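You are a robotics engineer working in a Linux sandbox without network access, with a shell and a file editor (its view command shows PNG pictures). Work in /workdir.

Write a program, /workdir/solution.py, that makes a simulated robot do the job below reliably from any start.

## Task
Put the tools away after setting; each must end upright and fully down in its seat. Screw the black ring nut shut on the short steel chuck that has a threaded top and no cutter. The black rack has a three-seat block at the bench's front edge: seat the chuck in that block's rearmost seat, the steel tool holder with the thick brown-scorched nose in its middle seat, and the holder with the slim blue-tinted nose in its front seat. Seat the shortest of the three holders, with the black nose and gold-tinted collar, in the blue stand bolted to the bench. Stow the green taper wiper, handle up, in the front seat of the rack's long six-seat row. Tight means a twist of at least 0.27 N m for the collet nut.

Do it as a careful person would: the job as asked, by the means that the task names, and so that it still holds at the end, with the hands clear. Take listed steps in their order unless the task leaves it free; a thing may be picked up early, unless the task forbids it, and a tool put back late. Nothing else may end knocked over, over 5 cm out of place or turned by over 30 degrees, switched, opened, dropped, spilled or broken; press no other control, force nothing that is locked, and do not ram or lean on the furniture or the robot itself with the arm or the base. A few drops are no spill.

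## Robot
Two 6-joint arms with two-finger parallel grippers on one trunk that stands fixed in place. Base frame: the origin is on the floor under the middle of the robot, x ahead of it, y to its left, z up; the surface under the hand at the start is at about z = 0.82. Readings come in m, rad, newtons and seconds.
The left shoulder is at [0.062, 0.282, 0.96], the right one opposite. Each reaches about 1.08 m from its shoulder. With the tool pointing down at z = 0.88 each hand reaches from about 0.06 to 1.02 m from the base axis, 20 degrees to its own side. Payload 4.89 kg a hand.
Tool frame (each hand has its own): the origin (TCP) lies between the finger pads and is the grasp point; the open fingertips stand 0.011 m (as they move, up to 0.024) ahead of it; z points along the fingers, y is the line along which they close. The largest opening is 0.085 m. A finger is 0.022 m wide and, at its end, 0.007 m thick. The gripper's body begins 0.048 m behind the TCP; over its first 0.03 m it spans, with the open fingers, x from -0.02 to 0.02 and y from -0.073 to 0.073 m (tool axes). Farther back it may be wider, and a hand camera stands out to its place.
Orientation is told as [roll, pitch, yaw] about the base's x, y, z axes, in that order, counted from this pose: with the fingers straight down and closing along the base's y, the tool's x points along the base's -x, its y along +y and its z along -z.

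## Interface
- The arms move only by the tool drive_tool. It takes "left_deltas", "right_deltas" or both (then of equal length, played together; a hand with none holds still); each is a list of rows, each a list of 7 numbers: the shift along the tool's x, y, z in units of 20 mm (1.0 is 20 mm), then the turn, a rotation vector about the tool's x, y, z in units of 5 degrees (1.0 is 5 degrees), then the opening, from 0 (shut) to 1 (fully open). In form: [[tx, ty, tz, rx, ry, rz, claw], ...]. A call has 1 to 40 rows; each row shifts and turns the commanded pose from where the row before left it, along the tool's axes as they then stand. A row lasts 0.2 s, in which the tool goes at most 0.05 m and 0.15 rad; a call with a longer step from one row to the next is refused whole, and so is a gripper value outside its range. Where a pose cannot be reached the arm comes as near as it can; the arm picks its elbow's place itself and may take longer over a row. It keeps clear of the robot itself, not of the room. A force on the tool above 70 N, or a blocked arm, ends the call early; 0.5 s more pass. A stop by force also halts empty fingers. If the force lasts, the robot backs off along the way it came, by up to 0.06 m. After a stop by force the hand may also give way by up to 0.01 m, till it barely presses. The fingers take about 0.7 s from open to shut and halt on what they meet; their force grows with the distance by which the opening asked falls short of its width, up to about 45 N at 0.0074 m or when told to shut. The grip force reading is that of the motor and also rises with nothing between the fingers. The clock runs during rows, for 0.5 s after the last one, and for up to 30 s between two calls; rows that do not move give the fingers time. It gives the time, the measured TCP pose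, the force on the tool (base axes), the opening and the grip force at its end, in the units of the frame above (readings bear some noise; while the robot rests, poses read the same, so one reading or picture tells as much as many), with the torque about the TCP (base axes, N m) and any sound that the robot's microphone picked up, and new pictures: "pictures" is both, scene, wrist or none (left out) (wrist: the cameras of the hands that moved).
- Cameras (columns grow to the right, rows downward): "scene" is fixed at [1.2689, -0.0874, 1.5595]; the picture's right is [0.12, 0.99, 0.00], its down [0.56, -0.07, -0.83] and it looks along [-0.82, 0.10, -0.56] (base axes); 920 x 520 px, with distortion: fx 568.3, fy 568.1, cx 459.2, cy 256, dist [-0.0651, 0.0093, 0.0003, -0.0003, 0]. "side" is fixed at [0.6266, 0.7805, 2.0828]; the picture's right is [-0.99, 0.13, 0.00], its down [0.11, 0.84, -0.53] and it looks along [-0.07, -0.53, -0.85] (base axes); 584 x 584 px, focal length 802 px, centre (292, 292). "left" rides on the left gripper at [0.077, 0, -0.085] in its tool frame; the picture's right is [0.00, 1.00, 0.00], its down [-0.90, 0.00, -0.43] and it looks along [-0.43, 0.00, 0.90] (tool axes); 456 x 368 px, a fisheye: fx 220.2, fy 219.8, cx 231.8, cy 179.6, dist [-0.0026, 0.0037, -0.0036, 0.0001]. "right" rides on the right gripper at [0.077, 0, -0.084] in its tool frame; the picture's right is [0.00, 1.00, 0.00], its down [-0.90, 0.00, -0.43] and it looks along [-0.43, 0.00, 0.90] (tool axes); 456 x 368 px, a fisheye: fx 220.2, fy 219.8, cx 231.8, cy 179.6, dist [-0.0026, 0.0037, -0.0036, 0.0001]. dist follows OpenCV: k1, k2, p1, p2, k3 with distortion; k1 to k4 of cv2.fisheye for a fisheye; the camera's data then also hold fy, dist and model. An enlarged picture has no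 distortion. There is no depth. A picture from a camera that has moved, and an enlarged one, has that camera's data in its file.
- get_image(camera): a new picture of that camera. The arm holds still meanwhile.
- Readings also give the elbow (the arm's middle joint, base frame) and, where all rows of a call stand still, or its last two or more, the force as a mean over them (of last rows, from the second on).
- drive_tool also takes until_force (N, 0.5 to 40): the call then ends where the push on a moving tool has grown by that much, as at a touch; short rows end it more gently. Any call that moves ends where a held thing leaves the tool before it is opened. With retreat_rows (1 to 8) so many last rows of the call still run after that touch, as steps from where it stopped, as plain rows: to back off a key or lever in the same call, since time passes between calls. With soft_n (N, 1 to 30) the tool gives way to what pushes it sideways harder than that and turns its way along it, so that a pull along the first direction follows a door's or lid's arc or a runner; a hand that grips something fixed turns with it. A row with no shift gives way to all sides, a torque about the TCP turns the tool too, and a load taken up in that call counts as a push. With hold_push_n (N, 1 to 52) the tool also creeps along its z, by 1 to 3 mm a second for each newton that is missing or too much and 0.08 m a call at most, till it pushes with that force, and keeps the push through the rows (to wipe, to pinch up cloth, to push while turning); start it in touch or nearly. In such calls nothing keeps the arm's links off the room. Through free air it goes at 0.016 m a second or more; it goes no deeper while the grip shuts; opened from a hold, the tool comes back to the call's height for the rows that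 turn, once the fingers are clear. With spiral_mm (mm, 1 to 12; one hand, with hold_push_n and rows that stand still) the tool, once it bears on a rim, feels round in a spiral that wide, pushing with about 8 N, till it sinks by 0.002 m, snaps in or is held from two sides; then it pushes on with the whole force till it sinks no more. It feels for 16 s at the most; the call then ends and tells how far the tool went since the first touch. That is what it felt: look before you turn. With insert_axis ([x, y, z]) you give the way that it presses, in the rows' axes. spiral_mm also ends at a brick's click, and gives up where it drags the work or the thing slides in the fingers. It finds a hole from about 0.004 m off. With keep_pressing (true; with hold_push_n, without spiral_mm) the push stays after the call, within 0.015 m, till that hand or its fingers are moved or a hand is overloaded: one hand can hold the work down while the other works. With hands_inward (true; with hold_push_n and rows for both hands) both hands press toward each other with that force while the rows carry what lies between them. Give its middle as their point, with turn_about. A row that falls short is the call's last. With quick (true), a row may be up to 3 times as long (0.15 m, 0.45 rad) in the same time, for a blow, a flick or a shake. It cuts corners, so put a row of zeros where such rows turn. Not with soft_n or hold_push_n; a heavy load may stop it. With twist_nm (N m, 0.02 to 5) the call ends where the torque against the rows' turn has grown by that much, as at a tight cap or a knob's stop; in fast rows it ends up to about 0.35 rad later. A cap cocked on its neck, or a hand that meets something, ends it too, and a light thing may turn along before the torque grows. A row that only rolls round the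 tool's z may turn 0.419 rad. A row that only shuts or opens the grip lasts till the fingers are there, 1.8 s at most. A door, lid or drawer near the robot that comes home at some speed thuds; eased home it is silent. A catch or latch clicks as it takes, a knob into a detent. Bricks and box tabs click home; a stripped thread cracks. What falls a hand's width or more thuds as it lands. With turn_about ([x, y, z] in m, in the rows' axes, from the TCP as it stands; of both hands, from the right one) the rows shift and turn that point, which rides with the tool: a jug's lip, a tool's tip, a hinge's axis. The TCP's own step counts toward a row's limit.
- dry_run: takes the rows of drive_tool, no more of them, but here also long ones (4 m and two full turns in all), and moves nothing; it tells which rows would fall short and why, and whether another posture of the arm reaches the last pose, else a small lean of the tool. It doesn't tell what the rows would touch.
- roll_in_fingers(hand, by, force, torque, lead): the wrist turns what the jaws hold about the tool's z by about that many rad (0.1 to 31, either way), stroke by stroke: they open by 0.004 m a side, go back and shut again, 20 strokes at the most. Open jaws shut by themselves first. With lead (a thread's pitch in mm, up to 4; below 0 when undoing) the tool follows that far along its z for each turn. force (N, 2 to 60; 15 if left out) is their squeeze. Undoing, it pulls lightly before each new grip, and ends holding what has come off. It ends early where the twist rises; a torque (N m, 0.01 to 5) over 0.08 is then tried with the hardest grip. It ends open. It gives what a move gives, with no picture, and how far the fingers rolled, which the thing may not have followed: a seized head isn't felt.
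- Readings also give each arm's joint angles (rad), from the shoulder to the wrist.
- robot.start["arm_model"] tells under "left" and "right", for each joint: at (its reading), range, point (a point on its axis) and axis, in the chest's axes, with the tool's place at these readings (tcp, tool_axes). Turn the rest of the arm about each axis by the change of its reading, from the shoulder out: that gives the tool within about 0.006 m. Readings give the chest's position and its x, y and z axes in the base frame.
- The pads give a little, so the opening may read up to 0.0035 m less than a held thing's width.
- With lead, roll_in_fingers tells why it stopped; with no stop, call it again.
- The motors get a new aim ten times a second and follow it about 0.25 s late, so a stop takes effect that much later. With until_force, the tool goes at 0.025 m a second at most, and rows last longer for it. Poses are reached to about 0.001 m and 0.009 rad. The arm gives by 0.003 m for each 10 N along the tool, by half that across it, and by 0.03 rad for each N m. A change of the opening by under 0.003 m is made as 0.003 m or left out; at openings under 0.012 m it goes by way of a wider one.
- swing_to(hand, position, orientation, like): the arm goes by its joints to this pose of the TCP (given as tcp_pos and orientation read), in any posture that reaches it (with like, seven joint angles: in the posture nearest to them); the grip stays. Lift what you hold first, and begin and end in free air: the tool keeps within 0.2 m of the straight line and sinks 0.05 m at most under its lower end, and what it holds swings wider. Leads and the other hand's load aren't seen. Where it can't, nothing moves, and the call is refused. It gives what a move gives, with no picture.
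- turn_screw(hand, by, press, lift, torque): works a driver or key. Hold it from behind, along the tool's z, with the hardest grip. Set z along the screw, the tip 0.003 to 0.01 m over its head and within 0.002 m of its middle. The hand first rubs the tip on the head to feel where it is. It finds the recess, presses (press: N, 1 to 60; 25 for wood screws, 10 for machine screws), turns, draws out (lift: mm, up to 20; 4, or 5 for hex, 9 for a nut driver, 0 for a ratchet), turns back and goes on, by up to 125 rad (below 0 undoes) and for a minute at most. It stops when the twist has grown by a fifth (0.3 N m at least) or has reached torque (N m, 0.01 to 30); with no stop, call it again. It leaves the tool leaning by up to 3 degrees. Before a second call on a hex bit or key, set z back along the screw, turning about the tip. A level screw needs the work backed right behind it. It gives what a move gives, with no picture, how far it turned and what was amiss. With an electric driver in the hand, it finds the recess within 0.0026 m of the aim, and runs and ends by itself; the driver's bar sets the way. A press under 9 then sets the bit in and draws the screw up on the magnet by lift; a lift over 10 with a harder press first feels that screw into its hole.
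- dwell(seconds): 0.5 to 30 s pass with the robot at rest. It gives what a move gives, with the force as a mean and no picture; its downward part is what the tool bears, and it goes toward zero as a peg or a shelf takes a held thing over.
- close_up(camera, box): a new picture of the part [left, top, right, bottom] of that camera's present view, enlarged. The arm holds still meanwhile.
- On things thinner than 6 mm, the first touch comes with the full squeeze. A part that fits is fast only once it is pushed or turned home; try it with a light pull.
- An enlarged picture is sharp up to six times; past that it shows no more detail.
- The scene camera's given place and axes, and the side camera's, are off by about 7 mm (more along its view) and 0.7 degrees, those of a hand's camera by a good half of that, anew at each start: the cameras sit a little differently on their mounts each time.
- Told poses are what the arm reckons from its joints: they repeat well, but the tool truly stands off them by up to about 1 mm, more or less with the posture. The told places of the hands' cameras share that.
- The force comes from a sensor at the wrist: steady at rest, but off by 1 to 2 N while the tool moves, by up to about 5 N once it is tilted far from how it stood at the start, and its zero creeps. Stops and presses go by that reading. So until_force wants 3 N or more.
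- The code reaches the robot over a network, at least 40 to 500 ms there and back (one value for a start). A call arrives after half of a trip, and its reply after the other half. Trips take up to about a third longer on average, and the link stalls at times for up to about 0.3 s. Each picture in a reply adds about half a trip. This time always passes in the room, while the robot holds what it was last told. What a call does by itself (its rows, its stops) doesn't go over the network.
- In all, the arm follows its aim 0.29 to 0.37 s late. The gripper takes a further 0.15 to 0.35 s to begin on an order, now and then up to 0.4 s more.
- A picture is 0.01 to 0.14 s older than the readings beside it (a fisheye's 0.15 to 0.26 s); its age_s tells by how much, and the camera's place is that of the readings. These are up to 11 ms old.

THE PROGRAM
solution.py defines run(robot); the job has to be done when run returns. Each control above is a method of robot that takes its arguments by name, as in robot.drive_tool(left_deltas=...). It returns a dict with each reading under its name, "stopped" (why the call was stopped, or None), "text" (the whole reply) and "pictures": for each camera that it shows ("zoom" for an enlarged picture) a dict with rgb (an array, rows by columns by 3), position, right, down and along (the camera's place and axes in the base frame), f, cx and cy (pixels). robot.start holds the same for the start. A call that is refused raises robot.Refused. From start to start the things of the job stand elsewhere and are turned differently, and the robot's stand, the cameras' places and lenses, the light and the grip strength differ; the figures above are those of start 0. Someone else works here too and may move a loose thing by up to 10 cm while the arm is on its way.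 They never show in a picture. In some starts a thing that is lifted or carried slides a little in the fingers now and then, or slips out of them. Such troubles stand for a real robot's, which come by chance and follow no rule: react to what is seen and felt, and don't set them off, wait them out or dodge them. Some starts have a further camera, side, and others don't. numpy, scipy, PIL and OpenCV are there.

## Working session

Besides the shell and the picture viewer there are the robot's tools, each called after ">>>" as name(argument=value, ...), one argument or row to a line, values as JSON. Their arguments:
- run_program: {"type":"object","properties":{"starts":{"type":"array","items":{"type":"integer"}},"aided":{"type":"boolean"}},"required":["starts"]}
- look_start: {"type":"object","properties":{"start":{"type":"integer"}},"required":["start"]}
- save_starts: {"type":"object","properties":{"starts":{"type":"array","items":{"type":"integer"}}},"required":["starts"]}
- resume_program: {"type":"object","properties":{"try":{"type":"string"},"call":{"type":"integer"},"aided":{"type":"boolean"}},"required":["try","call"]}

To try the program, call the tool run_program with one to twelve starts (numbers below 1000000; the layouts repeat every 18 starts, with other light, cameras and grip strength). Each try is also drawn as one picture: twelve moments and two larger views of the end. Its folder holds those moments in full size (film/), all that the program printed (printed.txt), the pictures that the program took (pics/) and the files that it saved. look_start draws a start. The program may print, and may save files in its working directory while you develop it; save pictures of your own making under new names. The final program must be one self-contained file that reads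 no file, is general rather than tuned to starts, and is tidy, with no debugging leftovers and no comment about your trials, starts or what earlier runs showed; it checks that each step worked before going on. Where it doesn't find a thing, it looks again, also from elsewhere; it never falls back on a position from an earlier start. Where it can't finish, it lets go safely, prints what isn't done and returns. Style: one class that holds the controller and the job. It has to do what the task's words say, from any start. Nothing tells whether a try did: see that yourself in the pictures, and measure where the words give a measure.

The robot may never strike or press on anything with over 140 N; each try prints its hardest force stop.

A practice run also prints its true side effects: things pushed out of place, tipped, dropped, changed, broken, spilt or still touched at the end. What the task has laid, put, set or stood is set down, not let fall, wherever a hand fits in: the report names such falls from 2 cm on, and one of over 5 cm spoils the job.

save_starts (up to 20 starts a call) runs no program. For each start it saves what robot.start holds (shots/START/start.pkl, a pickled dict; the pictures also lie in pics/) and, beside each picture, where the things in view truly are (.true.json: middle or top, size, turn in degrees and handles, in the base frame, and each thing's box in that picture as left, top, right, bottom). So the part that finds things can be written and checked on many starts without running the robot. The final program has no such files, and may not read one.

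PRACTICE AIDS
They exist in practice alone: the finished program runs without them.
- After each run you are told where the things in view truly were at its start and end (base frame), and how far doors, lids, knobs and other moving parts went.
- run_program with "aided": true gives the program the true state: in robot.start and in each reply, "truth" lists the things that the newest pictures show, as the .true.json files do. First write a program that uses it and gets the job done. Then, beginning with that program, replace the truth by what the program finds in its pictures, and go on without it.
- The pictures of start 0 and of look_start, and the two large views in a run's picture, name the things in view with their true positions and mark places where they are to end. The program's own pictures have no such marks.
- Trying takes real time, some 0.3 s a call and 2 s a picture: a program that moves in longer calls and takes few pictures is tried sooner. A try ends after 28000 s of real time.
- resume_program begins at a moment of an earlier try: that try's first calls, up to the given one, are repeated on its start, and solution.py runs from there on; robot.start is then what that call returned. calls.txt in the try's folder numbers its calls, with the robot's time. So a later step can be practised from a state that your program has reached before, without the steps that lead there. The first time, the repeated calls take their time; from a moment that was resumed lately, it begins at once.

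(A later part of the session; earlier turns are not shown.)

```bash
    # ------------------------------------------------------------ the nut

    def measure_chuck(self):
        """The chuck's foot point, from close views with the hand that will bring the nut."""
        chuck = self.things['bare chuck']
        views = self.look_around(chuck.foot + 0.08 * UP, 2, 0.19)
        chuck = placed(views, 'bare chuck', chuck.foot, UP, (0.003, 0.0005, 1e-4), (8, 4, 2))
        if chuck.edges < FOUND:
            raise RuntimeError('the chuck is not in the stand')
        self.things['bare chuck'] = chuck
        return chuck.foot

    def sweep(self, point):
        """The widest range of yaws through which the hand can turn over a point."""
        first = self.unwound(tool_pose(point, 0))
        yaws = posture(self.arm, first[None])[0][0] + np.arange(-160, 161, 10) * DEG
        room = self.room(np.array([tool_pose(point, yaw) for yaw in yaws]), 0.064, loaded=False)[0].min(1)
        clear = room > min(0.012, room.max() - 0.002)
        runs = np.split(np.arange(len(yaws)), np.flatnonzero(~clear))
        run = max((run[clear[run]] for run in runs), key=len)
        if len(run) < 5:
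            raise RuntimeError('no room to turn the nut')
        return yaws[run[-1]], yaws[run[0]]

    def turn(self, angle, step, **options):
        """Turns the shut hand clockwise about its own axis; tells whether the twist stopped it."""
        count = int(np.ceil(abs(angle) / step))
        return self.drive([[0., 0., 0., 0., 0., float(angle / count / DEG / 5), 0.]] * count, **options)

    def regrip(self, point, yaw):
        self.set_gap(0.064)
        self.move(tool_pose(point + 0.004 * UP, self.pose[5]))
        self.move(tool_pose(point + 0.004 * UP, yaw))
        self.settle(tool_pose(point, yaw))
        self.set_gap(0)
        if abs(self.gap - 0.049) > 0.003:
            raise RuntimeError('the nut is not on the chuck')

    def start_nut(self):
        """Brings the nut over the chuck and lowers it onto the thread."""
        self.take_hand('left')
        chuck = self.measure_chuck()
        if not self.take('nut', chuck + 0.1 * UP):
            return False
        high, _ = self.sweep(chuck + 0.11 * UP)
        goal = self.pose_holding(chuck + 0.118 * UP)
        self.travel(self.pose_holding(chuck + 0.118 * UP, high - goal[5]))
        for attempt in range(4):
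            self.look_at_held()
            self.settle(self.pose_holding(chuck + 0.104 * UP))
            self.feel(shifted(self.pose, -0.03 * UP), 5, (0.002, 0.03))
            if self.held_place()[0][2] - chuck[2] > NUT_ON_THREAD + 0.004:
                self.drive(self.still(2), hold_push_n=10, spiral_mm=3 + attempt)
            if self.held_place()[0][2] - chuck[2] < NUT_ON_THREAD + 0.004:
                return True
            self.move(shifted(self.pose, 0.02 * UP))
        raise RuntimeError('the nut did not go onto the thread')

    def screw_nut(self):
        """Runs the nut down, then tightens it while pressing the chuck into the stand so that it can't spin."""
        if not self.start_nut():
            return False
        point = np.r_[self.held_place()[0][:2], self.things['bare chuck'].foot[2] + NUT_SHUT + 0.022]
        high, low = self.sweep(point)
        turned = 0.
        while turned < 8 * np.pi:
            before = self.pose[5]
            stopped = self.turn(before - low, 20 * DEG, hold_push_n=12, twist_nm=0.14)
            turned += before - self.pose[5]
            if stopped:
                break
            self.regrip(point, high)
        self.regrip(point - 0.02 * UP, high)
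        rest = self.twist
        self.drive(self.still(10), hold_push_n=42)
        self.turn(60 * DEG, 1.5 * DEG, hold_push_n=42, twist_nm=TIGHT)
        twist = self.twist - rest
        self.log('turned', turned / DEG, 'twist', twist, self.state['stopped'])
        self.set_gap(0.066)
        self.move(tool_pose(point + 0.08 * UP, self.pose[5]))
        chuck = self.things.pop('bare chuck')
        self.things['chuck'] = placed([self.look()], 'chuck', chuck.foot, UP, (0.002, 0.0005, 1e-4))
        self.map_obstacles()
        return True

    def log(self, *words):
        pass

    # ------------------------------------------------------------ all of it

    def attempt(self, step):
        """Tries a step till it has worked; gives None, or why it has not."""
        why = 'it did not come out right'
        for _ in range(TRIES):
            try:
                if step():
                    return None
            except (RuntimeError, self.robot.Refused) as mishap:
                why = str(mishap)
                self.log('MISHAP', why)
                self.let_go()
        return why

    def do_job(self):
        self.survey()
        self.attempt(self.screw_nut)
        for name in ('chuck', 'brown', 'blue', 'black', 'wiper'):
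            self.take_hand('right' if name in HOLDERS else 'left')
            self.log(name, self.attempt(lambda: self.stow(name)))
        self.park()


def run(robot):
    ToolStower(robot).do_job()
E
cat > dev/hooks.py <<'E'


import pickle, traceback, time
KIND={0.174:'brown',0.185:'blue',0.154:'black'}
NAMES={'collet nut':'nut','collet chuck':'chuck','taper wiper':'wiper','assembly stand':'stand'}
np.set_printoptions(suppress=True,linewidth=250,precision=3)
class Spy:
    def __init__(s,r,dev): s._r=r; s._d=dev; s.start=r.start; s.Refused=r.Refused; s.n=0
    def __getattr__(s,k):
        f=getattr(s._r,k)
        def g(**kw):
            rep=f(**kw); s.n+=1; s._d.saw(k,kw,rep); return rep
        return g
class Dev(ToolStower):
    def __init__(s,robot):
        s.T={}; s.out=[]; s.f=open('log.txt','w'); s.short=[]; s.ctx=''
        super().__init__(Spy(robot,s)); s.saw('start',{},robot.start)
    def saw(s,k,kw,rep):
        for t in rep.get('truth') or []:
            n=t['name']; n=KIND.get(max(t['size']),n) if n=='tool holder' else NAMES.get(n,n)
            s.T[n]=t
        if k=='drive_tool':
            h=s.hand; rows=kw.get(h+'_deltas',[]); o={a:b for a,b in kw.items() if 'deltas' not in a}
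            heard=[l for l in rep['text'].split('\n') if 'heard' in l]
            print('   #%d t%.0f'%(s.robot.n,rep['clock']),h[0],len(rows),o or '',rep[h+'_tcp_pos'],np.round(np.degrees(rep[h+'_orientation']),1),'F',rep[h+'_contact_force'],'T',rep[h+'_wrist_torque'],'gap',rep[h+'_finger_gap'],rep[h+'_grasp_force'],(rep['stopped'] or '')[:90],*heard,file=s.f,flush=True)
    def log(s,*w):
        print('#%d'%s.robot.n,*w,file=s.f,flush=True)
        if w[0] in('MISHAP','turned','UNDONE'): s.short.append('#%d '%s.robot.n+' '.join(str(round(x,2) if isinstance(x,float) else x)[:70] for x in w))
    def err(s,name,foot,axis):
        t=s.T.get(name.replace('bare ',''))
        if not t or 'centre' not in t: return ''
        h=0.098 if 'chuck' in name else SHAPES[name].height
        return 'err %s tilt %.1f true %s'%(np.round((foot+axis*h/2-t['centre'])*1000,1),np.degrees(np.arccos(min(axis[2],1))),t['tilt'])
    def look(s):
        v=super().look()
        import inspect
        tag=inspect.stack()[1].function+'<'+inspect.stack()[2].function
        s.out.append(dict(tag=tag,n=s.robot.n,hand=s.hand,pic=dict(rgb=v.rgb,position=v.told_origin,right=v.told_axes[0],down=v.told_axes[1],along=v.told_axes[2],f=v.focal[0],fy=v.focal[1],cx=v.centre[0],cy=v.centre[1],dist=v.dist,model='fisheye'),pose=s.pose,gap=s.gap,T=dict(s.T),held=s.held and dict(vars(s.held)),things={k:dict(vars(t)) for k,t in s.things.items()}))
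        s.log('look',len(s.out)-1,tag); return v
    def look_at_held(s):
        a=s.held; v=super().look_at_held(); b=s.held; s.out[-1]['held2']=dict(vars(b))
        s.log('held',b.name,'shift',np.round((b.foot-a.foot)*1000,1),'turn %.1f'%np.degrees(np.arccos(min(1,a.axis@b.axis))),s.err(b.name,*s.held_place())); return v
    def locate(s,name,near):
        t=super().locate(name,near); s.log('located',name,t.foot,t.axis,'%.2f'%t.score,s.err(name,t.foot,t.axis)); return t
    def recheck(s,t,limit):
        d=super().recheck(t,limit); s.log('recheck',t.name,np.round(d*1000,1),s.err(t.name,t.foot,t.axis)); return d
    def measure_chuck(s):
        f=super().measure_chuck(); s.log('chuck',s.err('chuck',f,UP)); return f
    def is_seated(s,name,views):
        r=super().is_seated(name,views); t=s.things[name]; s.log('seated',name,r,'%.2f'%t.edges,np.round((t.foot-s.floor(name))*1000,1),s.err(name,t.foot,t.axis)); return r
    def survey(s):
        super().survey()
        s.log('mounts',*[np.round(m*1000,1) for m in s.mount.values()])
        for n,t in s.things.items(): s.log('survey',n,'%.2f'%t.score,t.foot,s.err(n,t.foot,t.axis))
    def dump(s):
        pickle.dump(s.out,open('views.pkl','wb'))
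        pickle.dump({k:getattr(s,k) for k in('mount','seats','front','cells','heights','fixtures')},open('world.pkl','wb'))
def run(robot):
    d=Dev(robot)
    try: d.do_job()
    except Exception: print(traceback.format_exc()[-700:]); d.log(traceback.format_exc())
    finally: d.dump(); print('; '.join(d.short)[-900:])
E
cat > dev/build.sh <<'E'
#!/bin/bash
cd /workdir; cat src/[a-f]_*.py "$@" > solution.py; python -m py_compile solution.py && python -m pyflakes solution.py 2>/dev/null | head
E
chmod +x dev/build.sh; dev/build.sh dev/hooks.py; wc solution.py
```

```text
 1304  7866 67122 solution.py
```

>>> run_program(
  starts=[0,3],
  aided=true,
)

```text
start 0: the program ran to its end; ended at 407 s after 197 calls; force stops 0; side effects: none; picture: runs/010_start0/film.png
truly, at the start (base frame, m): collet chuck middle [0.72, 0.12, 0.882], turned -90.0 degrees; taper wiper middle [0.467, 0.138, 0.873], turned 21.0 degrees; rack seat 7 top [0.47, 0.455, 1.008], turned -90.0 degrees; rack seat 3 top [0.654, 0.317, 1.008], turned -90.0 degrees; tool holder middle [0.523, -0.378, 0.907], turned 161.0 degrees; rack seat 2 top [0.549, 0.311, 1.008], turned -90.0 degrees; tool holder middle [0.513, -0.161, 0.912], turned 80.0 degrees; rack seat 1 top [0.462, 0.303, 1.008], turned -90.0 degrees; tool holder middle [0.546, 0.008, 0.897], turned 134.0 degrees; assembly stand top [0.72, 0.12, 0.832], turned -90.0 degrees
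truly, at the end (base frame, m): collet chuck middle [0.653, 0.317, 1.057], turned -88.0 degrees; taper wiper middle [0.47, 0.455, 1.064], turned 21.0 degrees; rack seat 7 top [0.47, 0.455, 1.008], turned -90.0 degrees; rack seat 3 top [0.654, 0.317, 1.008], turned -90.0 degrees; tool holder middle [0.549, 0.311, 1.095], turned -99.0 degrees; rack seat 2 top [0.549, 0.311, 1.008], turned -90.0 degrees; tool holder middle [0.463, 0.303, 1.1], turned 140.0 degrees; rack seat 1 top [0.462, 0.303, 1.008], turned -90.0 degrees; tool holder middle [0.719, 0.12, 0.91], turned 134.0 degrees; assembly stand top [0.72, 0.12, 0.832], turned -90.0 degrees; collet nut middle [0.653, 0.317, 1.103], turned 93.0 degrees
#90 turned 702.27 twist -0.08 stopped in row 3 (left hand): the torque grew by the amount asked; the

start 3: the program ran to its end; ended at 554 s after 286 calls; force stops 1, the hardest at 70 N; side effects: none; picture: runs/010_start3/film.png
truly, at the start (base frame, m): collet chuck middle [0.72, 0.12, 0.882], turned -90.0 degrees; taper wiper middle [0.576, 0.123, 0.873], turned 111.0 degrees; rack seat 7 top [0.47, 0.455, 1.008], turned -90.0 degrees; rack seat 3 top [0.654, 0.317, 1.008], turned -90.0 degrees; tool holder middle [0.509, -0.265, 0.907], turned 47.0 degrees; rack seat 2 top [0.549, 0.311, 1.008], turned -90.0 degrees; tool holder middle [0.526, -0.122, 0.912], turned -99.0 degrees; rack seat 1 top [0.462, 0.303, 1.008], turned -90.0 degrees; tool holder middle [0.535, 0.003, 0.897], turned -52.0 degrees; assembly stand top [0.72, 0.12, 0.832], turned -90.0 degrees
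truly, at the end (base frame, m): collet chuck middle [0.72, 0.12, 0.882], turned -83.0 degrees; taper wiper middle [0.47, 0.455, 1.064], turned 139.0 degrees; rack seat 7 top [0.47, 0.455, 1.008], turned -90.0 degrees; rack seat 3 top [0.654, 0.317, 1.008], turned -90.0 degrees; tool holder middle [0.549, 0.311, 1.095], turned 27.0 degrees; rack seat 2 top [0.549, 0.311, 1.008], turned -90.0 degrees; tool holder middle [0.462, 0.304, 1.1], turned -39.0 degrees; rack seat 1 top [0.462, 0.303, 1.008], turned -90.0 degrees; tool holder middle [0.6, 0.067, 0.852], turned 172.0 degrees; assembly stand top [0.72, 0.12, 0.832], turned -90.0 degrees
#87 turned 709.44 twist -0.18 stopped in row 3 (left hand): the torque grew by the amount asked; the; #93 MISHAP the chuck has moved; #102 MISHAP the chuck has moved; #109 MISHAP the chuck has moved; #117 MISHAP the chuck has moved; #124 MISHAP the chuck has moved; #131 MISHAP the chuck has moved; #225 MISHAP a move was stopped: stopped in row 2 (right hand): the force on the to; #236 MISHAP lying; #242 MISHAP lying; #248 MISHAP lying; #254 MISHAP lying; #260 MISHAP lying
```

```bash
cd /workdir; ls; wc -l src/* dev/*; cat src/a_head.py src/b_kin.py
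```

```text
__pycache__
dev
pics
runs
shots
solution.py
src
start0
tmp
   15 src/a_head.py
  110 src/b_kin.py
  248 src/c_vis.py
  162 src/d_things.py
  419 src/e_class.py
  288 src/f_job.py
   51 dev/base.py
    2 dev/build.sh
   55 dev/collect.py
   13 dev/collect2.py
   40 dev/collect_base.py
   26 dev/ds.py
    7 dev/dsm.py
   31 dev/e1.py
   39 dev/e2.py
   20 dev/e3.py
   93 dev/e4.py
   95 dev/e5.py
   10 dev/e6.py
   62 dev/hooks.py
   14 dev/mont.py
   14 dev/shapefit.py
 1814 total
"""Screws the collet nut onto the chuck and puts the chuck, three tool holders and the taper wiper away."""
from itertools import product
from types import SimpleNamespace

import cv2
import numpy as np
from scipy.spatial import cKDTree
from scipy.spatial.transform import Rotation

HANDS = ('left', 'right')
UP = np.array([0., 0., 1.])
DEG = np.pi / 180
MAX_GAP = 0.085
BENCH = 0.82
RACK_TOP = BENCH + 0.2185


# ---------------------------------------------------------------- poses and the robot's shape
# A pose is [x, y, z, roll, pitch, yaw], as the robot reads it.

def unit(v):
    return v / (np.linalg.norm(v, axis=-1, keepdims=True) + 1e-12)


def wrap(angle):
    return (angle + np.pi) % (2 * np.pi) - np.pi


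def heading(angle):
    return np.stack([np.cos(angle), np.sin(angle), 0 * angle], -1)


def tool_pose(point, yaw, tilt=0.):
    """The fingers point down, leaning forward along the yaw by the tilt, with the camera behind them."""
    return np.array([*point, 0., -tilt, yaw])


def tool_axes(pose):
    return Rotation.from_euler('xyz', pose[..., 3:]).as_matrix() * [-1, 1, -1]


def pose_of(point, axes):
    return np.array([*point, *Rotation.from_matrix(axes * [-1, 1, -1]).as_euler('xyz')])


def shifted(pose, by):
    return pose + [*by, 0, 0, 0]


def backed(pose, distance):
    return shifted(pose, -distance * tool_axes(pose)[:, 2])


def chain(a, b, count):
    return np.linspace(np.asarray(a, float), np.asarray(b, float), count)


def hand_spheres(gap):
    """Spheres [x, y, z, radius] in the tool frame that cover the gripper, its camera and the wrist."""
    out = gap / 2
    knuckle = -0.077 + np.sqrt(0.0666 ** 2 - (out + 0.0125) ** 2)
    joint = np.array([0, out + 0.0257, knuckle, 0.011])
    finger = np.vstack([
        chain([0.007, out + 0.004, knuckle + 0.017, 0.004], [0.007, out + 0.004, knuckle + 0.047, 0.004], 4),
        chain([0.005, out + 0.011, knuckle + 0.016, 0.008], joint, 2),
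        chain(joint, [0, 0.06, knuckle - 0.047, 0.011], 3)[1:],
        chain([0.012, 0.013, -0.077, 0.007], [0.012, out + 0.0257, knuckle, 0.007], 4)])
    finger = np.vstack([finger, finger[finger[:, 0] > 0] * [-1, 1, 1, 1]])
    return np.vstack([finger, finger * [1, -1, 1, 1],
                      chain([0, 0, -0.1, 0.0375], [0, 0, -0.27, 0.044], 7),
                      chain([-0.038, 0, -0.092, 0.02], [-0.038, 0, -0.108, 0.02], 2),
                      chain([0.082, 0, -0.096, 0.022], [0.045, 0, -0.12, 0.016], 3)])


def arm_of(model, chest):
    """Base point, sideways offsets and link lengths of an arm, from the robot's model of it."""
    point, axis = np.array(model['point']), np.array(model['axis'])
    return SimpleNamespace(
        base=point[0] + chest, shoulder=(point[1] - point[0]) @ axis[1], offset=(point[6] - point[0]) @ axis[1],
        upper=np.linalg.norm(np.cross(point[3] - point[1], axis[1])),
        fore=np.linalg.norm(np.cross(point[4] - point[3], axis[1])),
        wrist=abs((point[6] - point[5]) @ axis[5]), hand=abs((model['tcp'] - point[5]) @ axis[6]))


def posture(arm, poses):
    """For each pose: the arm's azimuth, how far it is from its limits (m, below 0 beyond), and spheres on its links."""
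    axes = tool_axes(poses)
    centre = poses[:, :3] - arm.hand * axes[:, :, 2]
    out = centre - arm.base
    radius = np.maximum(np.hypot(out[:, 0], out[:, 1]), 0.15)
    azimuth = np.arctan2(out[:, 1], out[:, 0]) - np.arcsin(arm.offset / radius)
    normal = heading(azimuth + np.pi / 2)
    back = unit(np.cross(normal, axes[:, :, 2]))
    inner = centre + arm.wrist * back
    wrist = inner - arm.offset * normal
    reach = np.linalg.norm(wrist - arm.base, axis=1)
    along = unit(wrist - arm.base)
    ahead = (arm.upper ** 2 - arm.fore ** 2 + reach ** 2) / (2 * reach)
    aside = np.sqrt(np.maximum(arm.upper ** 2 - ahead ** 2, 0))
    elbow = arm.base + ahead[:, None] * along + aside[:, None] * np.cross(along, normal)
    roll = np.arccos(np.clip((back * axes[:, :, 0]).sum(1), -1, 1))
    spare = np.min([arm.upper + arm.fore - 0.004 - reach, reach - 0.14, radius - 0.18, (2.98 - roll) * 0.1], axis=0)
    links = [(elbow + arm.shoulder * normal, elbow, 0.065, 3), (elbow, wrist, 0.048, 9),
             (wrist, inner, 0.05, 4), (inner + 0.015 * back, centre, 0.048, 3)]
    spheres = [np.pad(chain(a, b, count), ((0, 0), (0, 0), (0, 1)), constant_values=size)
               for a, b, size, count in links]
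    return azimuth, spare, np.vstack(spheres).transpose(1, 0, 2)


def between(a, b, step, turn, ease=False):
    """Poses from a (left out) to b, at most a step and a turn apart; with ease they start and end slowly."""
    count = max(np.linalg.norm(b[:3] - a[:3]) / step, np.abs(b[3:] - a[3:]).sum() / turn, 1e-6)
    weights = np.ones(int(np.ceil(count)))
    if ease and count > 0.5:
        ramp = np.arange(1, len(weights) + 3)
        weights = np.minimum(np.minimum(ramp, ramp[::-1]), 3)
    return a + (np.cumsum(weights) / weights.sum())[:, None] * (b - a)


def rows_of(poses, claw):
    """The rows of drive_tool that lead from the first pose through the others."""
    axes = tool_axes(poses)
    shift = np.einsum('nij,ni->nj', axes[:-1], np.diff(poses[:, :3], axis=0))
    turn = Rotation.from_matrix(axes[:-1].transpose(0, 2, 1) @ axes[1:]).as_rotvec(degrees=True)
    return np.c_[shift / 0.02, turn / 5, np.full(len(shift), claw)].tolist()
```

```bash
cd /workdir; cat src/c_vis.py src/d_things.py
```

```text
# ---------------------------------------------------------------- pictures

LENS = np.array([0.077, 0, -0.085])


def project(view, points):
    """Pixels of points; those behind the camera land far outside the picture."""
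    q = (points - view.origin) @ view.axes.T
    radius = np.hypot(q[..., 0], q[..., 1]) + 1e-9
    if view.dist is None:
        scale = 1 / np.maximum(q[..., 2], 1e-4)
    else:
        angle = np.minimum(np.arctan2(radius, q[..., 2]), 1.4)
        scale = angle * np.polyval([*view.dist[::-1], 1], angle * angle) / radius
    return view.centre + view.focal * q[..., :2] * scale[..., None]


def sample(image, pixels):
    """Bilinear values of an image at the pixels, zero outside it."""
    flat = pixels.reshape(-1, 2).astype(np.float32)
    grid = np.pad(flat, ((0, -len(flat) % 1024 + 1024), (0, 0))).reshape(-1, 1024, 2)
    values = cv2.remap(image, grid, None, cv2.INTER_LINEAR)
    return values.reshape(-1, *image.shape[2:])[:len(flat)].reshape(pixels.shape[:-1] + image.shape[2:])


def remount(view, mount):
    """Sets a view's camera to its told place, corrected by a shift and a turn in the camera's own axes."""
    view.origin = view.told_origin + mount[:3] @ view.told_axes
    view.axes = Rotation.from_rotvec(mount[3:]).as_matrix() @ view.told_axes
    return view


def make_view(picture, pose, gap, mount):
    """A hand camera's picture with its edges, and the part of it that the own gripper leaves free."""
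    view = SimpleNamespace(
        rgb=picture['rgb'], pose=pose, told_origin=np.array(picture['position']),
        told_axes=np.array([picture['right'], picture['down'], picture['along']]),
        focal=np.array([picture['f'], picture.get('fy', picture['f'])]),
        centre=np.array([picture['cx'], picture['cy']]),
        dist=picture['dist'] if picture.get('model') == 'fisheye' else None)
    remount(view, mount)
    image = cv2.GaussianBlur(view.rgb.astype(np.float32), (0, 0), 0.7)
    level = cv2.GaussianBlur(image.mean(2), (0, 0), 6)[..., None] + 15
    view.log = np.log(image + 15)
    view.slope = [cv2.Sobel(image, -1, *order, scale=1 / 8) / level for order in ((1, 0), (0, 1))]
    view.busy = cv2.GaussianBlur(saturated(np.hypot(*view.slope).mean(2)), (0, 0), 2)
    free = np.zeros(view.rgb.shape[:2], np.uint8)
    lit = cv2.convexHull(cv2.findNonZero((cv2.medianBlur(view.rgb, 5).max(2) > 40).astype(np.uint8)))
    cv2.fillConvexPoly(free, lit, 1)
    for *point, size in hand_spheres(gap):
        if -0.105 < point[2] and abs(point[0]) < 0.03:
            point = pose[:3] + tool_axes(pose) @ point
            radius = view.focal[0] * np.arcsin(min(1, (size + 0.004) / np.linalg.norm(point - view.origin)))
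            cv2.circle(free, project(view, point).clip(-9999, 9999).astype(int).tolist(), int(radius), 0, -1)
    view.free = cv2.erode(free, np.ones((5, 5)), borderValue=0).astype(np.float32)
    return view


def edge_strength(view, pixels, normals):
    """How sharply the picture changes across the normals, less what it changes along them."""
    across, down = sample(view.slope[0], pixels), sample(view.slope[1], pixels)
    u, v = normals[..., :1].astype(np.float32), normals[..., 1:].astype(np.float32)
    square = np.sqrt(((across * u + down * v) ** 2).mean(-1))
    return np.maximum(square - np.sqrt(((across * v - down * u) ** 2).mean(-1)), 0)


def saturated(strength):
    return strength ** 2 / (strength ** 2 + 0.035 ** 2)


# ---------------------------------------------------------------- fitting turned bodies to pictures
# A body is given by its section, as (height, radius) in mm. It lies at a place: its foot point and its axis.

def turned(section):
    section = np.array(section, float) / 1000
    solid = np.zeros((900, 240), np.uint8)
    cv2.fillPoly(solid, [np.round((section[:, ::-1] + [0, 0.01]) * 4000).astype(np.int32)], 1)
    return SimpleNamespace(section=section, solid=cv2.erode(solid, np.ones((3, 3))), sketches={},
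                           height=section[:, 0].max(), radius=section[:, 1].max())


def outline(body, out, up, spacing):
    """Points, tangents and weights of the edges that an eye at [out, 0, up] in the body's frame sees."""
    section = body.section
    run = np.diff(section, axis=0, append=section[:1])
    length = np.linalg.norm(run, axis=1)
    lift = run[:, 1] * (up - section[:, 0]) + run[:, 0] * section[:, 1]
    parts = []
    for i, (height, radius) in enumerate(section):
        if radius > 0:
            count = int(2 * np.pi * radius / spacing) + 8
            angle = (np.arange(count) + 0.5) * 2 * np.pi / count
            facing = [run[j, 0] * out * np.cos(angle) > lift[j] for j in (i - 1, i)]
            sharp = run[i - 1] @ run[i] < 0.85 * length[i - 1] * length[i]
            weight = np.where(facing[0] != facing[1], 1., 0.5 * (facing[0] & sharp))
            parts.append(np.c_[radius * heading(angle) + height * UP, heading(angle + np.pi / 2), weight])
        if abs(lift[i]) < abs(run[i, 0]) * out and radius + run[i, 1] > 0 < radius:
            count = int(length[i] / spacing) + 1
            at = section[i] + (np.arange(count)[:, None] + 0.5) / count * run[i]
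            for side in (1, -1):
                ray = heading(side * np.arccos(lift[i] / (run[i, 0] * out)))
                tangent = np.tile((run[i, 1] * ray + run[i, 0] * UP) / length[i], (count, 1))
                weight = np.full(count, min(1., length[i] / (count * spacing)))
                parts.append(np.c_[at[:, 1:] * ray + at[:, :1] * UP, tangent, weight])
    edges = np.vstack(parts)
    edges = edges[edges[:, 6] > 0]
    rays = edges[:, None, :3] + unit([out, 0, up] - edges[:, :3])[:, None] * np.geomspace(0.001, 0.2, 56)[:, None]
    rows = ((rays[..., 2] + 0.01) * 4000 + 0.5).astype(int).clip(0, 899)
    columns = (np.hypot(rays[..., 0], rays[..., 1]) * 4000 + 0.5).astype(int).clip(0, 239)
    return edges[~body.solid[rows, columns].any(1)]


def facing_frame(view, foot, axis):
    """The body's axes (rows) with x toward the eye, and the eye's distance out from the axis and up it."""
    eye = view.origin - foot
    up = (eye * axis).sum(-1)
    side = eye - up[..., None] * axis + 1e-6
    x = unit(side)
    return np.stack([x, np.cross(axis, x), axis + 0 * x], -2), np.linalg.norm(side, axis=-1), up


def edge_pixels(view, foot, frame, edges):
    points = foot[..., None, :] + edges[..., :3] @ frame
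    pixels = project(view, points)
    tangent = unit(project(view, points + 0.001 * edges[..., 3:6] @ frame) - pixels)
    return pixels, tangent[..., ::-1] * [1, -1]


def rough_scores(views, body, feet, axes):
    """For many places at once: how well a coarse sketch of the body's edges lies on the edges in the views."""
    total, weights = np.zeros(len(feet)), np.full(len(feet), 20.)
    for view in views:
        frame, out, up = facing_frame(view, feet, axes)
        up = up - body.height / 2
        keys = np.round(np.arctan2(out, up) / 0.1) + 100 * np.round(np.log(np.hypot(out, up)) / 0.3)
        keys, index = np.unique(keys, return_inverse=True)
        for key in keys:
            if key not in body.sketches:
                angle, distance = key % 100 * 0.1 + 0.01, max(np.exp(key // 100 * 0.3), 0.12)
                edges = outline(body, distance * np.sin(angle), distance * np.cos(angle) + body.height / 2, 0.003)
                edges = edges[np.searchsorted(edges[:, 6].cumsum(), np.linspace(0, edges[:, 6].sum(), 64, False))]
                body.sketches[key] = edges
        pixels, normals = edge_pixels(view, feet, frame, np.array([body.sketches[key] for key in keys])[index])
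        free = sample(view.free, pixels)
        total += (free * saturated(edge_strength(view, pixels, normals))).sum(1)
        weights += free.sum(1)
    return total / weights


def fit(layout, start, spread, reaches=(5, 3, 2)):
    """Adjusts parameters till the bodies' edges lie on the pictures' edges.

    layout(parameters) yields (view, body, foot, axis); spread is how far each parameter may plausibly be from its
    start. Gives the parameters, and for each yielded entry the weight of its matched and of its visible edges.
    """
    start, spread = np.array(start, float), np.array(spread, float)
    x = np.zeros(len(start))
    for reach in reaches:
        sights, owner = [], []
        offsets = np.arange(-reach - 0.5, reach + 0.75, 0.5)
        strength, weight = [], []
        for k, (view, body, foot, axis) in enumerate(layout(start + x * spread)):
            frame, out, up = facing_frame(view, foot, axis)
            edges = outline(body, out, up, 3 * np.hypot(out, up - body.height / 2) / view.focal[0])
            pixels, normals = edge_pixels(view, foot, frame, edges)
            seen = sample(view.free, pixels) > 0.9
            edges, pixels, normals = edges[seen], pixels[seen], normals[seen]
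            sights.append((edges[:, :3], frame[0], pixels, normals))
            across = pixels[:, None] + offsets[:, None] * normals[:, None]
            strength.append(edge_strength(view, across, normals[:, None]))
            weight.append(edges[:, 6])
            owner.append(np.full(len(edges), k))
        strength, weight, owner = np.vstack(strength), np.concatenate(weight), np.concatenate(owner)

        def moved(change):
            shifts = []
            for (view, _, foot, axis), (points, front, pixels, normals) in zip(layout(start + change * spread), sights):
                front = unit(front - (front @ axis) * axis)
                now = project(view, foot + points @ [front, np.cross(axis, front), axis])
                shifts.append(((now - pixels) * normals).sum(1))
            return np.concatenate(shifts)

        jacobian = np.stack([moved(x + 0.01 * step) / 0.01 for step in np.eye(len(x))], 1)
        before, middle, after = strength[:, :-2], strength[:, 1:-1], strength[:, 2:]
        peaks = saturated(middle) * (middle > before) * (middle >= after)
        where = offsets[1:-1] + 0.25 * (after - before) / np.maximum(2 * middle - before - after, 1e-6)
        step = np.zeros(len(x))
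        for width in np.geomspace(reach / 2, 0.7, 10):
            match = peaks * np.exp(-0.5 * np.minimum(((where - (jacobian @ step)[:, None]) / width) ** 2, 50))
            mass = match.sum(1) + 1e-9
            trust = weight * mass / (mass + 0.15) / 4
            target = (match * where).sum(1) / mass
            step = np.linalg.solve(jacobian.T * trust @ jacobian + np.eye(len(x)), jacobian.T @ (trust * target) - x)
        x += step
    count = len(sights)
    return start + x * spread, np.bincount(owner, weight * match.max(1), count), np.bincount(owner, weight, count)


def best_spots(feet, scores, count, apart):
    """Indices of the highest scores whose places lie apart."""
    scores, chosen = scores.copy(), []
    while len(chosen) < count and len(scores) and scores.max() > -np.inf:
        chosen.append(scores.argmax())
        scores[np.linalg.norm(feet - feet[chosen[-1]], axis=1) < apart] = -np.inf
    return chosen


def grid(low, high, step, z):
    xs, ys = (np.arange(low[i], high[i] + step / 2, step) for i in (0, 1))
    return np.stack(np.broadcast_arrays(xs[:, None], ys, z), -1)


def ramp(value, low, high):
    return np.clip((value - low) / (high - low), 0, 1).astype(np.float32)


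def read_colours(view, bench_points):
    """Adds maps of the colours that matter to a view, each judged against the bare bench in the same picture."""
    pixels = project(view, bench_points)
    pixels = pixels[(sample(view.free, pixels) > 0.9) & (sample(view.busy, pixels) < 0.1)]
    usable = len(pixels) > 50
    red, green, blue = np.moveaxis(
        view.log - np.median(sample(view.log, pixels) if usable else view.log[view.free > 0], axis=0), 2, 0)
    light, warm, leafy = (red + green + blue) / 3, red - blue, green - (red + blue) / 2
    grey = ramp(np.abs(warm), 0.35, 0.2) * ramp(leafy, 0.25, 0.12)
    view.colours = {'dark': ramp(light, -0.6, -1.1) * grey, 'steel': ramp(light, -1.35, -0.95) * grey,
                    'brown': ramp(warm, 0.1, 0.28) * ramp(light, -0.5, -0.9),
                    'blue': ramp(warm, -0.1, -0.28) * ramp(leafy, 0.2, 0.1), 'green': ramp(leafy, 0.12, 0.25)}
    view.bare = (usable & (np.abs(warm) < 0.12) & (np.abs(leafy) < 0.08) & (-0.6 < light) & (light < 0.3)
                 & (view.busy < 0.2) & (view.free > 0)).astype(np.float32)
    return view


def colour_match(views, mark, feet, axes):
    """For many places at once: the share of the views that show a mark's colour where the body would have it."""
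    colour, height, radius = mark
    total, weights = np.zeros(len(feet)), np.full(len(feet), 0.1)
    for view in views:
        middle = feet + axes * height / 1000
        eye = unit(view.origin - middle)
        side = eye - (eye * axes).sum(1, keepdims=True) * axes
        pixels = project(view, middle + unit(side) * radius / 1000)
        weight = sample(view.free, pixels) * ramp(np.linalg.norm(side, axis=1), 0.1, 0.5)
        total += weight * sample(view.colours[colour], pixels)
        weights += weight
    return total / weights


# ---------------------------------------------------------------- the things of the job

SHANK = [(0, 0), (0, 22.8), (32, 24)]
FLANGE = [(32.4, 31.4), (45.7, 31.5), (49, 27.4), (51.2, 27.4), (53.8, 31), (58, 30.9)]
NECK = [(58, 24), (60.5, 21), (81.7, 21)]
SECTIONS = {
    'seat': [(-0.6, 25.35), (-0.6, 38.75), (0, 38.75), (0, 25.35)],
    'stand': [(-21, 25.4), (-21, 40.5), (-1.5, 40.5), (0, 39), (0, 25.4)],
    'nut': [(0, 18), (0, 24.6), (18.5, 24.8), (22.2, 21.9), (22.2, 12.3), (18, 12.3), (18, 18)],
    'bare chuck': [(32.4, 0)] + FLANGE + NECK + [(83, 19.4), (98, 19.5), (98, 15.8), (60, 12), (60, 0)],
    'chuck': SHANK + FLANGE + NECK + [(83, 21), (83, 24.6), (101.5, 24.8), (105.2, 21.9), (105.2, 12.3), (60, 12), (60, 0)],
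    'brown': SHANK + FLANGE + [(66, 17.7), (122, 13.3), (122, 7.6), (174, 7.6), (174, 0)],
    'blue': SHANK + FLANGE + [(58, 25.5), (65, 15.6), (138, 9.8), (138, 5.6), (185, 5.6), (185, 0)],
    'black': SHANK + FLANGE + [(58, 29.6), (67.3, 17), (103.5, 14.9), (103.5, 5.9), (154, 5.9), (154, 0)],
    'wiper': [(0, 0), (0, 22), (30, 25), (30, 29.7), (37, 29.8), (42, 11.7), (81, 10.6), (85.5, 16.7), (101, 16),
              (104.5, 14.2), (107, 8), (107, 0)]}
# Marks that tell the things apart: (colour, height, radius) in mm, the most telling first.
MARKS = {
    'nut': [('dark', 15, 24), ('dark', 8, 24), ('dark', 19, -19), ('steel', 3, 40), ('steel', 19, -42)],
    'chuck': [('dark', 96, 24), ('dark', 88, 24), ('steel', 70, 21), ('steel', 47, 30), ('steel', 38, 31)],
    'bare chuck': [('blue', 15, 40), ('blue', 30, 38), ('steel', 70, 21), ('steel', 90, 19)],
    'brown': [('brown', 97, 15), ('dark', 150, 7), ('dark', 132, 7), ('dark', 166, 7), ('steel', 70, 17)],
    'blue': [('blue', 130, 10), ('dark', 152, 5), ('dark', 175, 5), ('steel', 98, 13), ('steel', 75, 15)],
    'black': [('dark', 128, 5), ('dark', 92, 15), ('dark', 80, 16), ('dark', 146, 5), ('steel', 47, 30)],
    'wiper': [('green', 94, 16), ('green', 60, 11), ('green', 39, 22)]}
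SHAPES = {name: turned(section) for name, section in SECTIONS.items()}


def find_rings(view):
    """Middles of the white seat rings that a view shows on the rack's black top."""
    points = grid(view.origin - 0.45, view.origin + 0.45, 0.004, RACK_TOP)
    pixels = project(view, points)
    free = sample(view.free, pixels)
    bright = sample(view.log.mean(2), pixels)
    contrast = []
    for angle in np.arange(16) * np.pi / 8:
        inner, outer = (tuple(-np.round(radius / 0.004 * heading(angle)[:2]).astype(int)) for radius in (0.034, 0.046))
        contrast.append(np.roll(bright, inner, (0, 1)) - np.roll(bright, outer, (0, 1))
                        - 5 * (np.roll(free, outer, (0, 1)) < 0.5))
    scores = np.sort(contrast, axis=0)[4:10].mean(0)
    points, scores = points[scores > 0.7], scores[scores > 0.7]
    return points[best_spots(points, scores, 12, 0.06)]


def calibrate(views):
    """The error of a hand camera's mount and the seats' middles, from views of the rack out of many poses."""
    found = [find_rings(view) for view in views]
    points = np.vstack(found)
    votes = (np.linalg.norm(points[:, None] - points, axis=2) < 0.025).sum(1).astype(float)
    rings = np.array([np.median(points[np.linalg.norm(points - points[i], axis=1) < 0.025], axis=0)
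                      for i in best_spots(points, votes, 12, 0.05)])
    pairs = [(view, i) for view, seen in zip(views, found) for i, ring in enumerate(rings)
             if (np.linalg.norm(seen - ring, axis=1) < 0.025).any()]

    def layout(x):
        for view in views:
            remount(view, x[:6])
        return [(view, SHAPES['seat'], np.r_[x[7 + 2 * i:9 + 2 * i], x[6]], UP) for view, i in pairs]

    x = np.r_[np.zeros(6), RACK_TOP, rings.reshape(-1, 3)[:, :2].ravel()]
    spread = np.r_[[0.004] * 3, [0.01] * 3, 0.002, [0.01] * 2 * len(rings)]
    for reaches in ((14, 8, 4), (3, 2)):
        if len(pairs) < 8:
            return np.zeros(6), np.zeros((0, 3))
        x, matched, visible = fit(layout, x, spread, reaches)
        pairs = [pair for pair, good in zip(pairs, matched > 0.55 * visible) if good]
    layout(x)
    return x[:6], np.array([[*x[7 + 2 * i:9 + 2 * i], x[6]] for i in {i for _, i in pairs}]).reshape(-1, 3)


def seat_rows(rings):
    """The rings as rows, each from its front seat backward, from the robot's right to its left."""
    rows = []
    for ring in sorted(rings, key=lambda ring: ring[0]):
        row = next((row for row in rows if abs(ring[1] - row[-1][1]) < 0.035), None)
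        if row is None:
            rows.append([ring])
        elif ring[0] - row[-1][0] < 0.15:
            row.append(ring)
    return sorted((row for row in rows if len(row) > 1), key=lambda row: row[0][1])


def colour_scores(views, name, feet, axes):
    scores, live = np.ones(len(feet)), np.arange(len(feet))
    for mark in MARKS[name]:
        scores[live] *= colour_match(views, mark, feet[live], axes[live])
        live = live[scores[live] > 0.02]
    scores[scores <= 0.02] = 0
    return scores ** (1 / len(MARKS[name]))


def placed(views, name, foot, axis, spread, reaches=(5, 3, 2)):
    """A thing's place, fitted to the views from a first guess; spread is (sideways, in height, in tilt)."""
    across = unit(np.cross(axis, [0.6, 0.8, 0] if abs(axis[2]) > 0.7 else UP))
    middle = SHAPES[name].height / 2

    def place(x):
        leaning = unit(axis + x[3] * across + x[4] * np.cross(axis, across))
        return foot + x[:3] + middle * (axis - leaning), leaning

    x, matched, visible = fit(lambda x: [(view, SHAPES[name], *place(x)) for view in views], np.zeros(5),
                              np.take(spread, [0, 0, 1, 2, 2]), reaches)
    foot, axis = place(x)
    return SimpleNamespace(name=name, foot=foot, axis=axis, edges=matched.sum() / (visible.sum() + 20))


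def search(views, name, feet, axes, spread):
    """The best fitting of many possible places of a thing, with a score from 0 to 1; None if no colours agree."""
    colours = colour_scores(views, name, feet, axes)
    best = np.argsort(-colours)[:2500]
    best = best[colours[best] > 0]
    feet, axes = feet[best], axes[best]
    scores = colours[best] * rough_scores(views, SHAPES[name], feet, axes) if len(best) else np.zeros(0)
    found = [placed(views, name, feet[i], axes[i], spread) for i in best_spots(np.c_[feet, axes * 0.05], scores, 4, 0.012)]
    for thing in found:
        thing.score = thing.edges * colour_scores(views, name, thing.foot[None], thing.axis[None])[0]
    return max(found, key=lambda thing: thing.score, default=None)


def carve(views, cells, top=0.4):
    """How high something stands on each cell of the bench: up to where some view first sees bare bench past it."""
    heights = np.zeros(len(cells))
    live = np.arange(len(cells))
    for z in np.arange(0.005, top, 0.01):
        clear = np.zeros(len(live))
        for view in views:
            clear += sample(view.bare, project(view, cells[live] + z * UP))
        live = live[clear < 0.9]
        heights[live] = z + 0.005
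    return heights


def width_at(name, height):
    section = SHAPES[name].section
    outside = section[:section[:, 0].argmax() + 1]
    return 2 * np.interp(height, outside[:, 0], outside[:, 1])


def drop_to(name, axes):
    """How far the body's lowest point lies under its foot point, for each of these axes."""
    height, radius = SHAPES[name].section.T
    rise = axes[..., 2:]
    return (radius * np.sqrt(np.maximum(1 - rise ** 2, 0)) - height * rise).max(-1)


def skin(name, foot, axis):
    """Points about 8 mm apart on a thing's surface."""
    across = unit(np.cross(axis, [0.6, 0.8, 0] if abs(axis[2]) > 0.7 else UP))
    section = SHAPES[name].section
    points = []
    for a, b in zip(section, section[1:]):
        for height, radius in chain(a, b, int(np.linalg.norm(b - a) / 0.008) + 2)[1:]:
            ring = heading(np.linspace(0, 2 * np.pi, int(radius * 800) + 1, False))
            points.append(foot + (radius * ring + height * UP) @ [across, np.cross(axis, across), axis])
    return np.vstack(points)


def lean_of(axis):
    """The shortest turn from upright to this axis, as a rotation vector."""
    return unit(np.cross(UP, axis) + [1e-9, 0, 0]) * np.arccos(np.clip(axis[2], -1, 1))
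```

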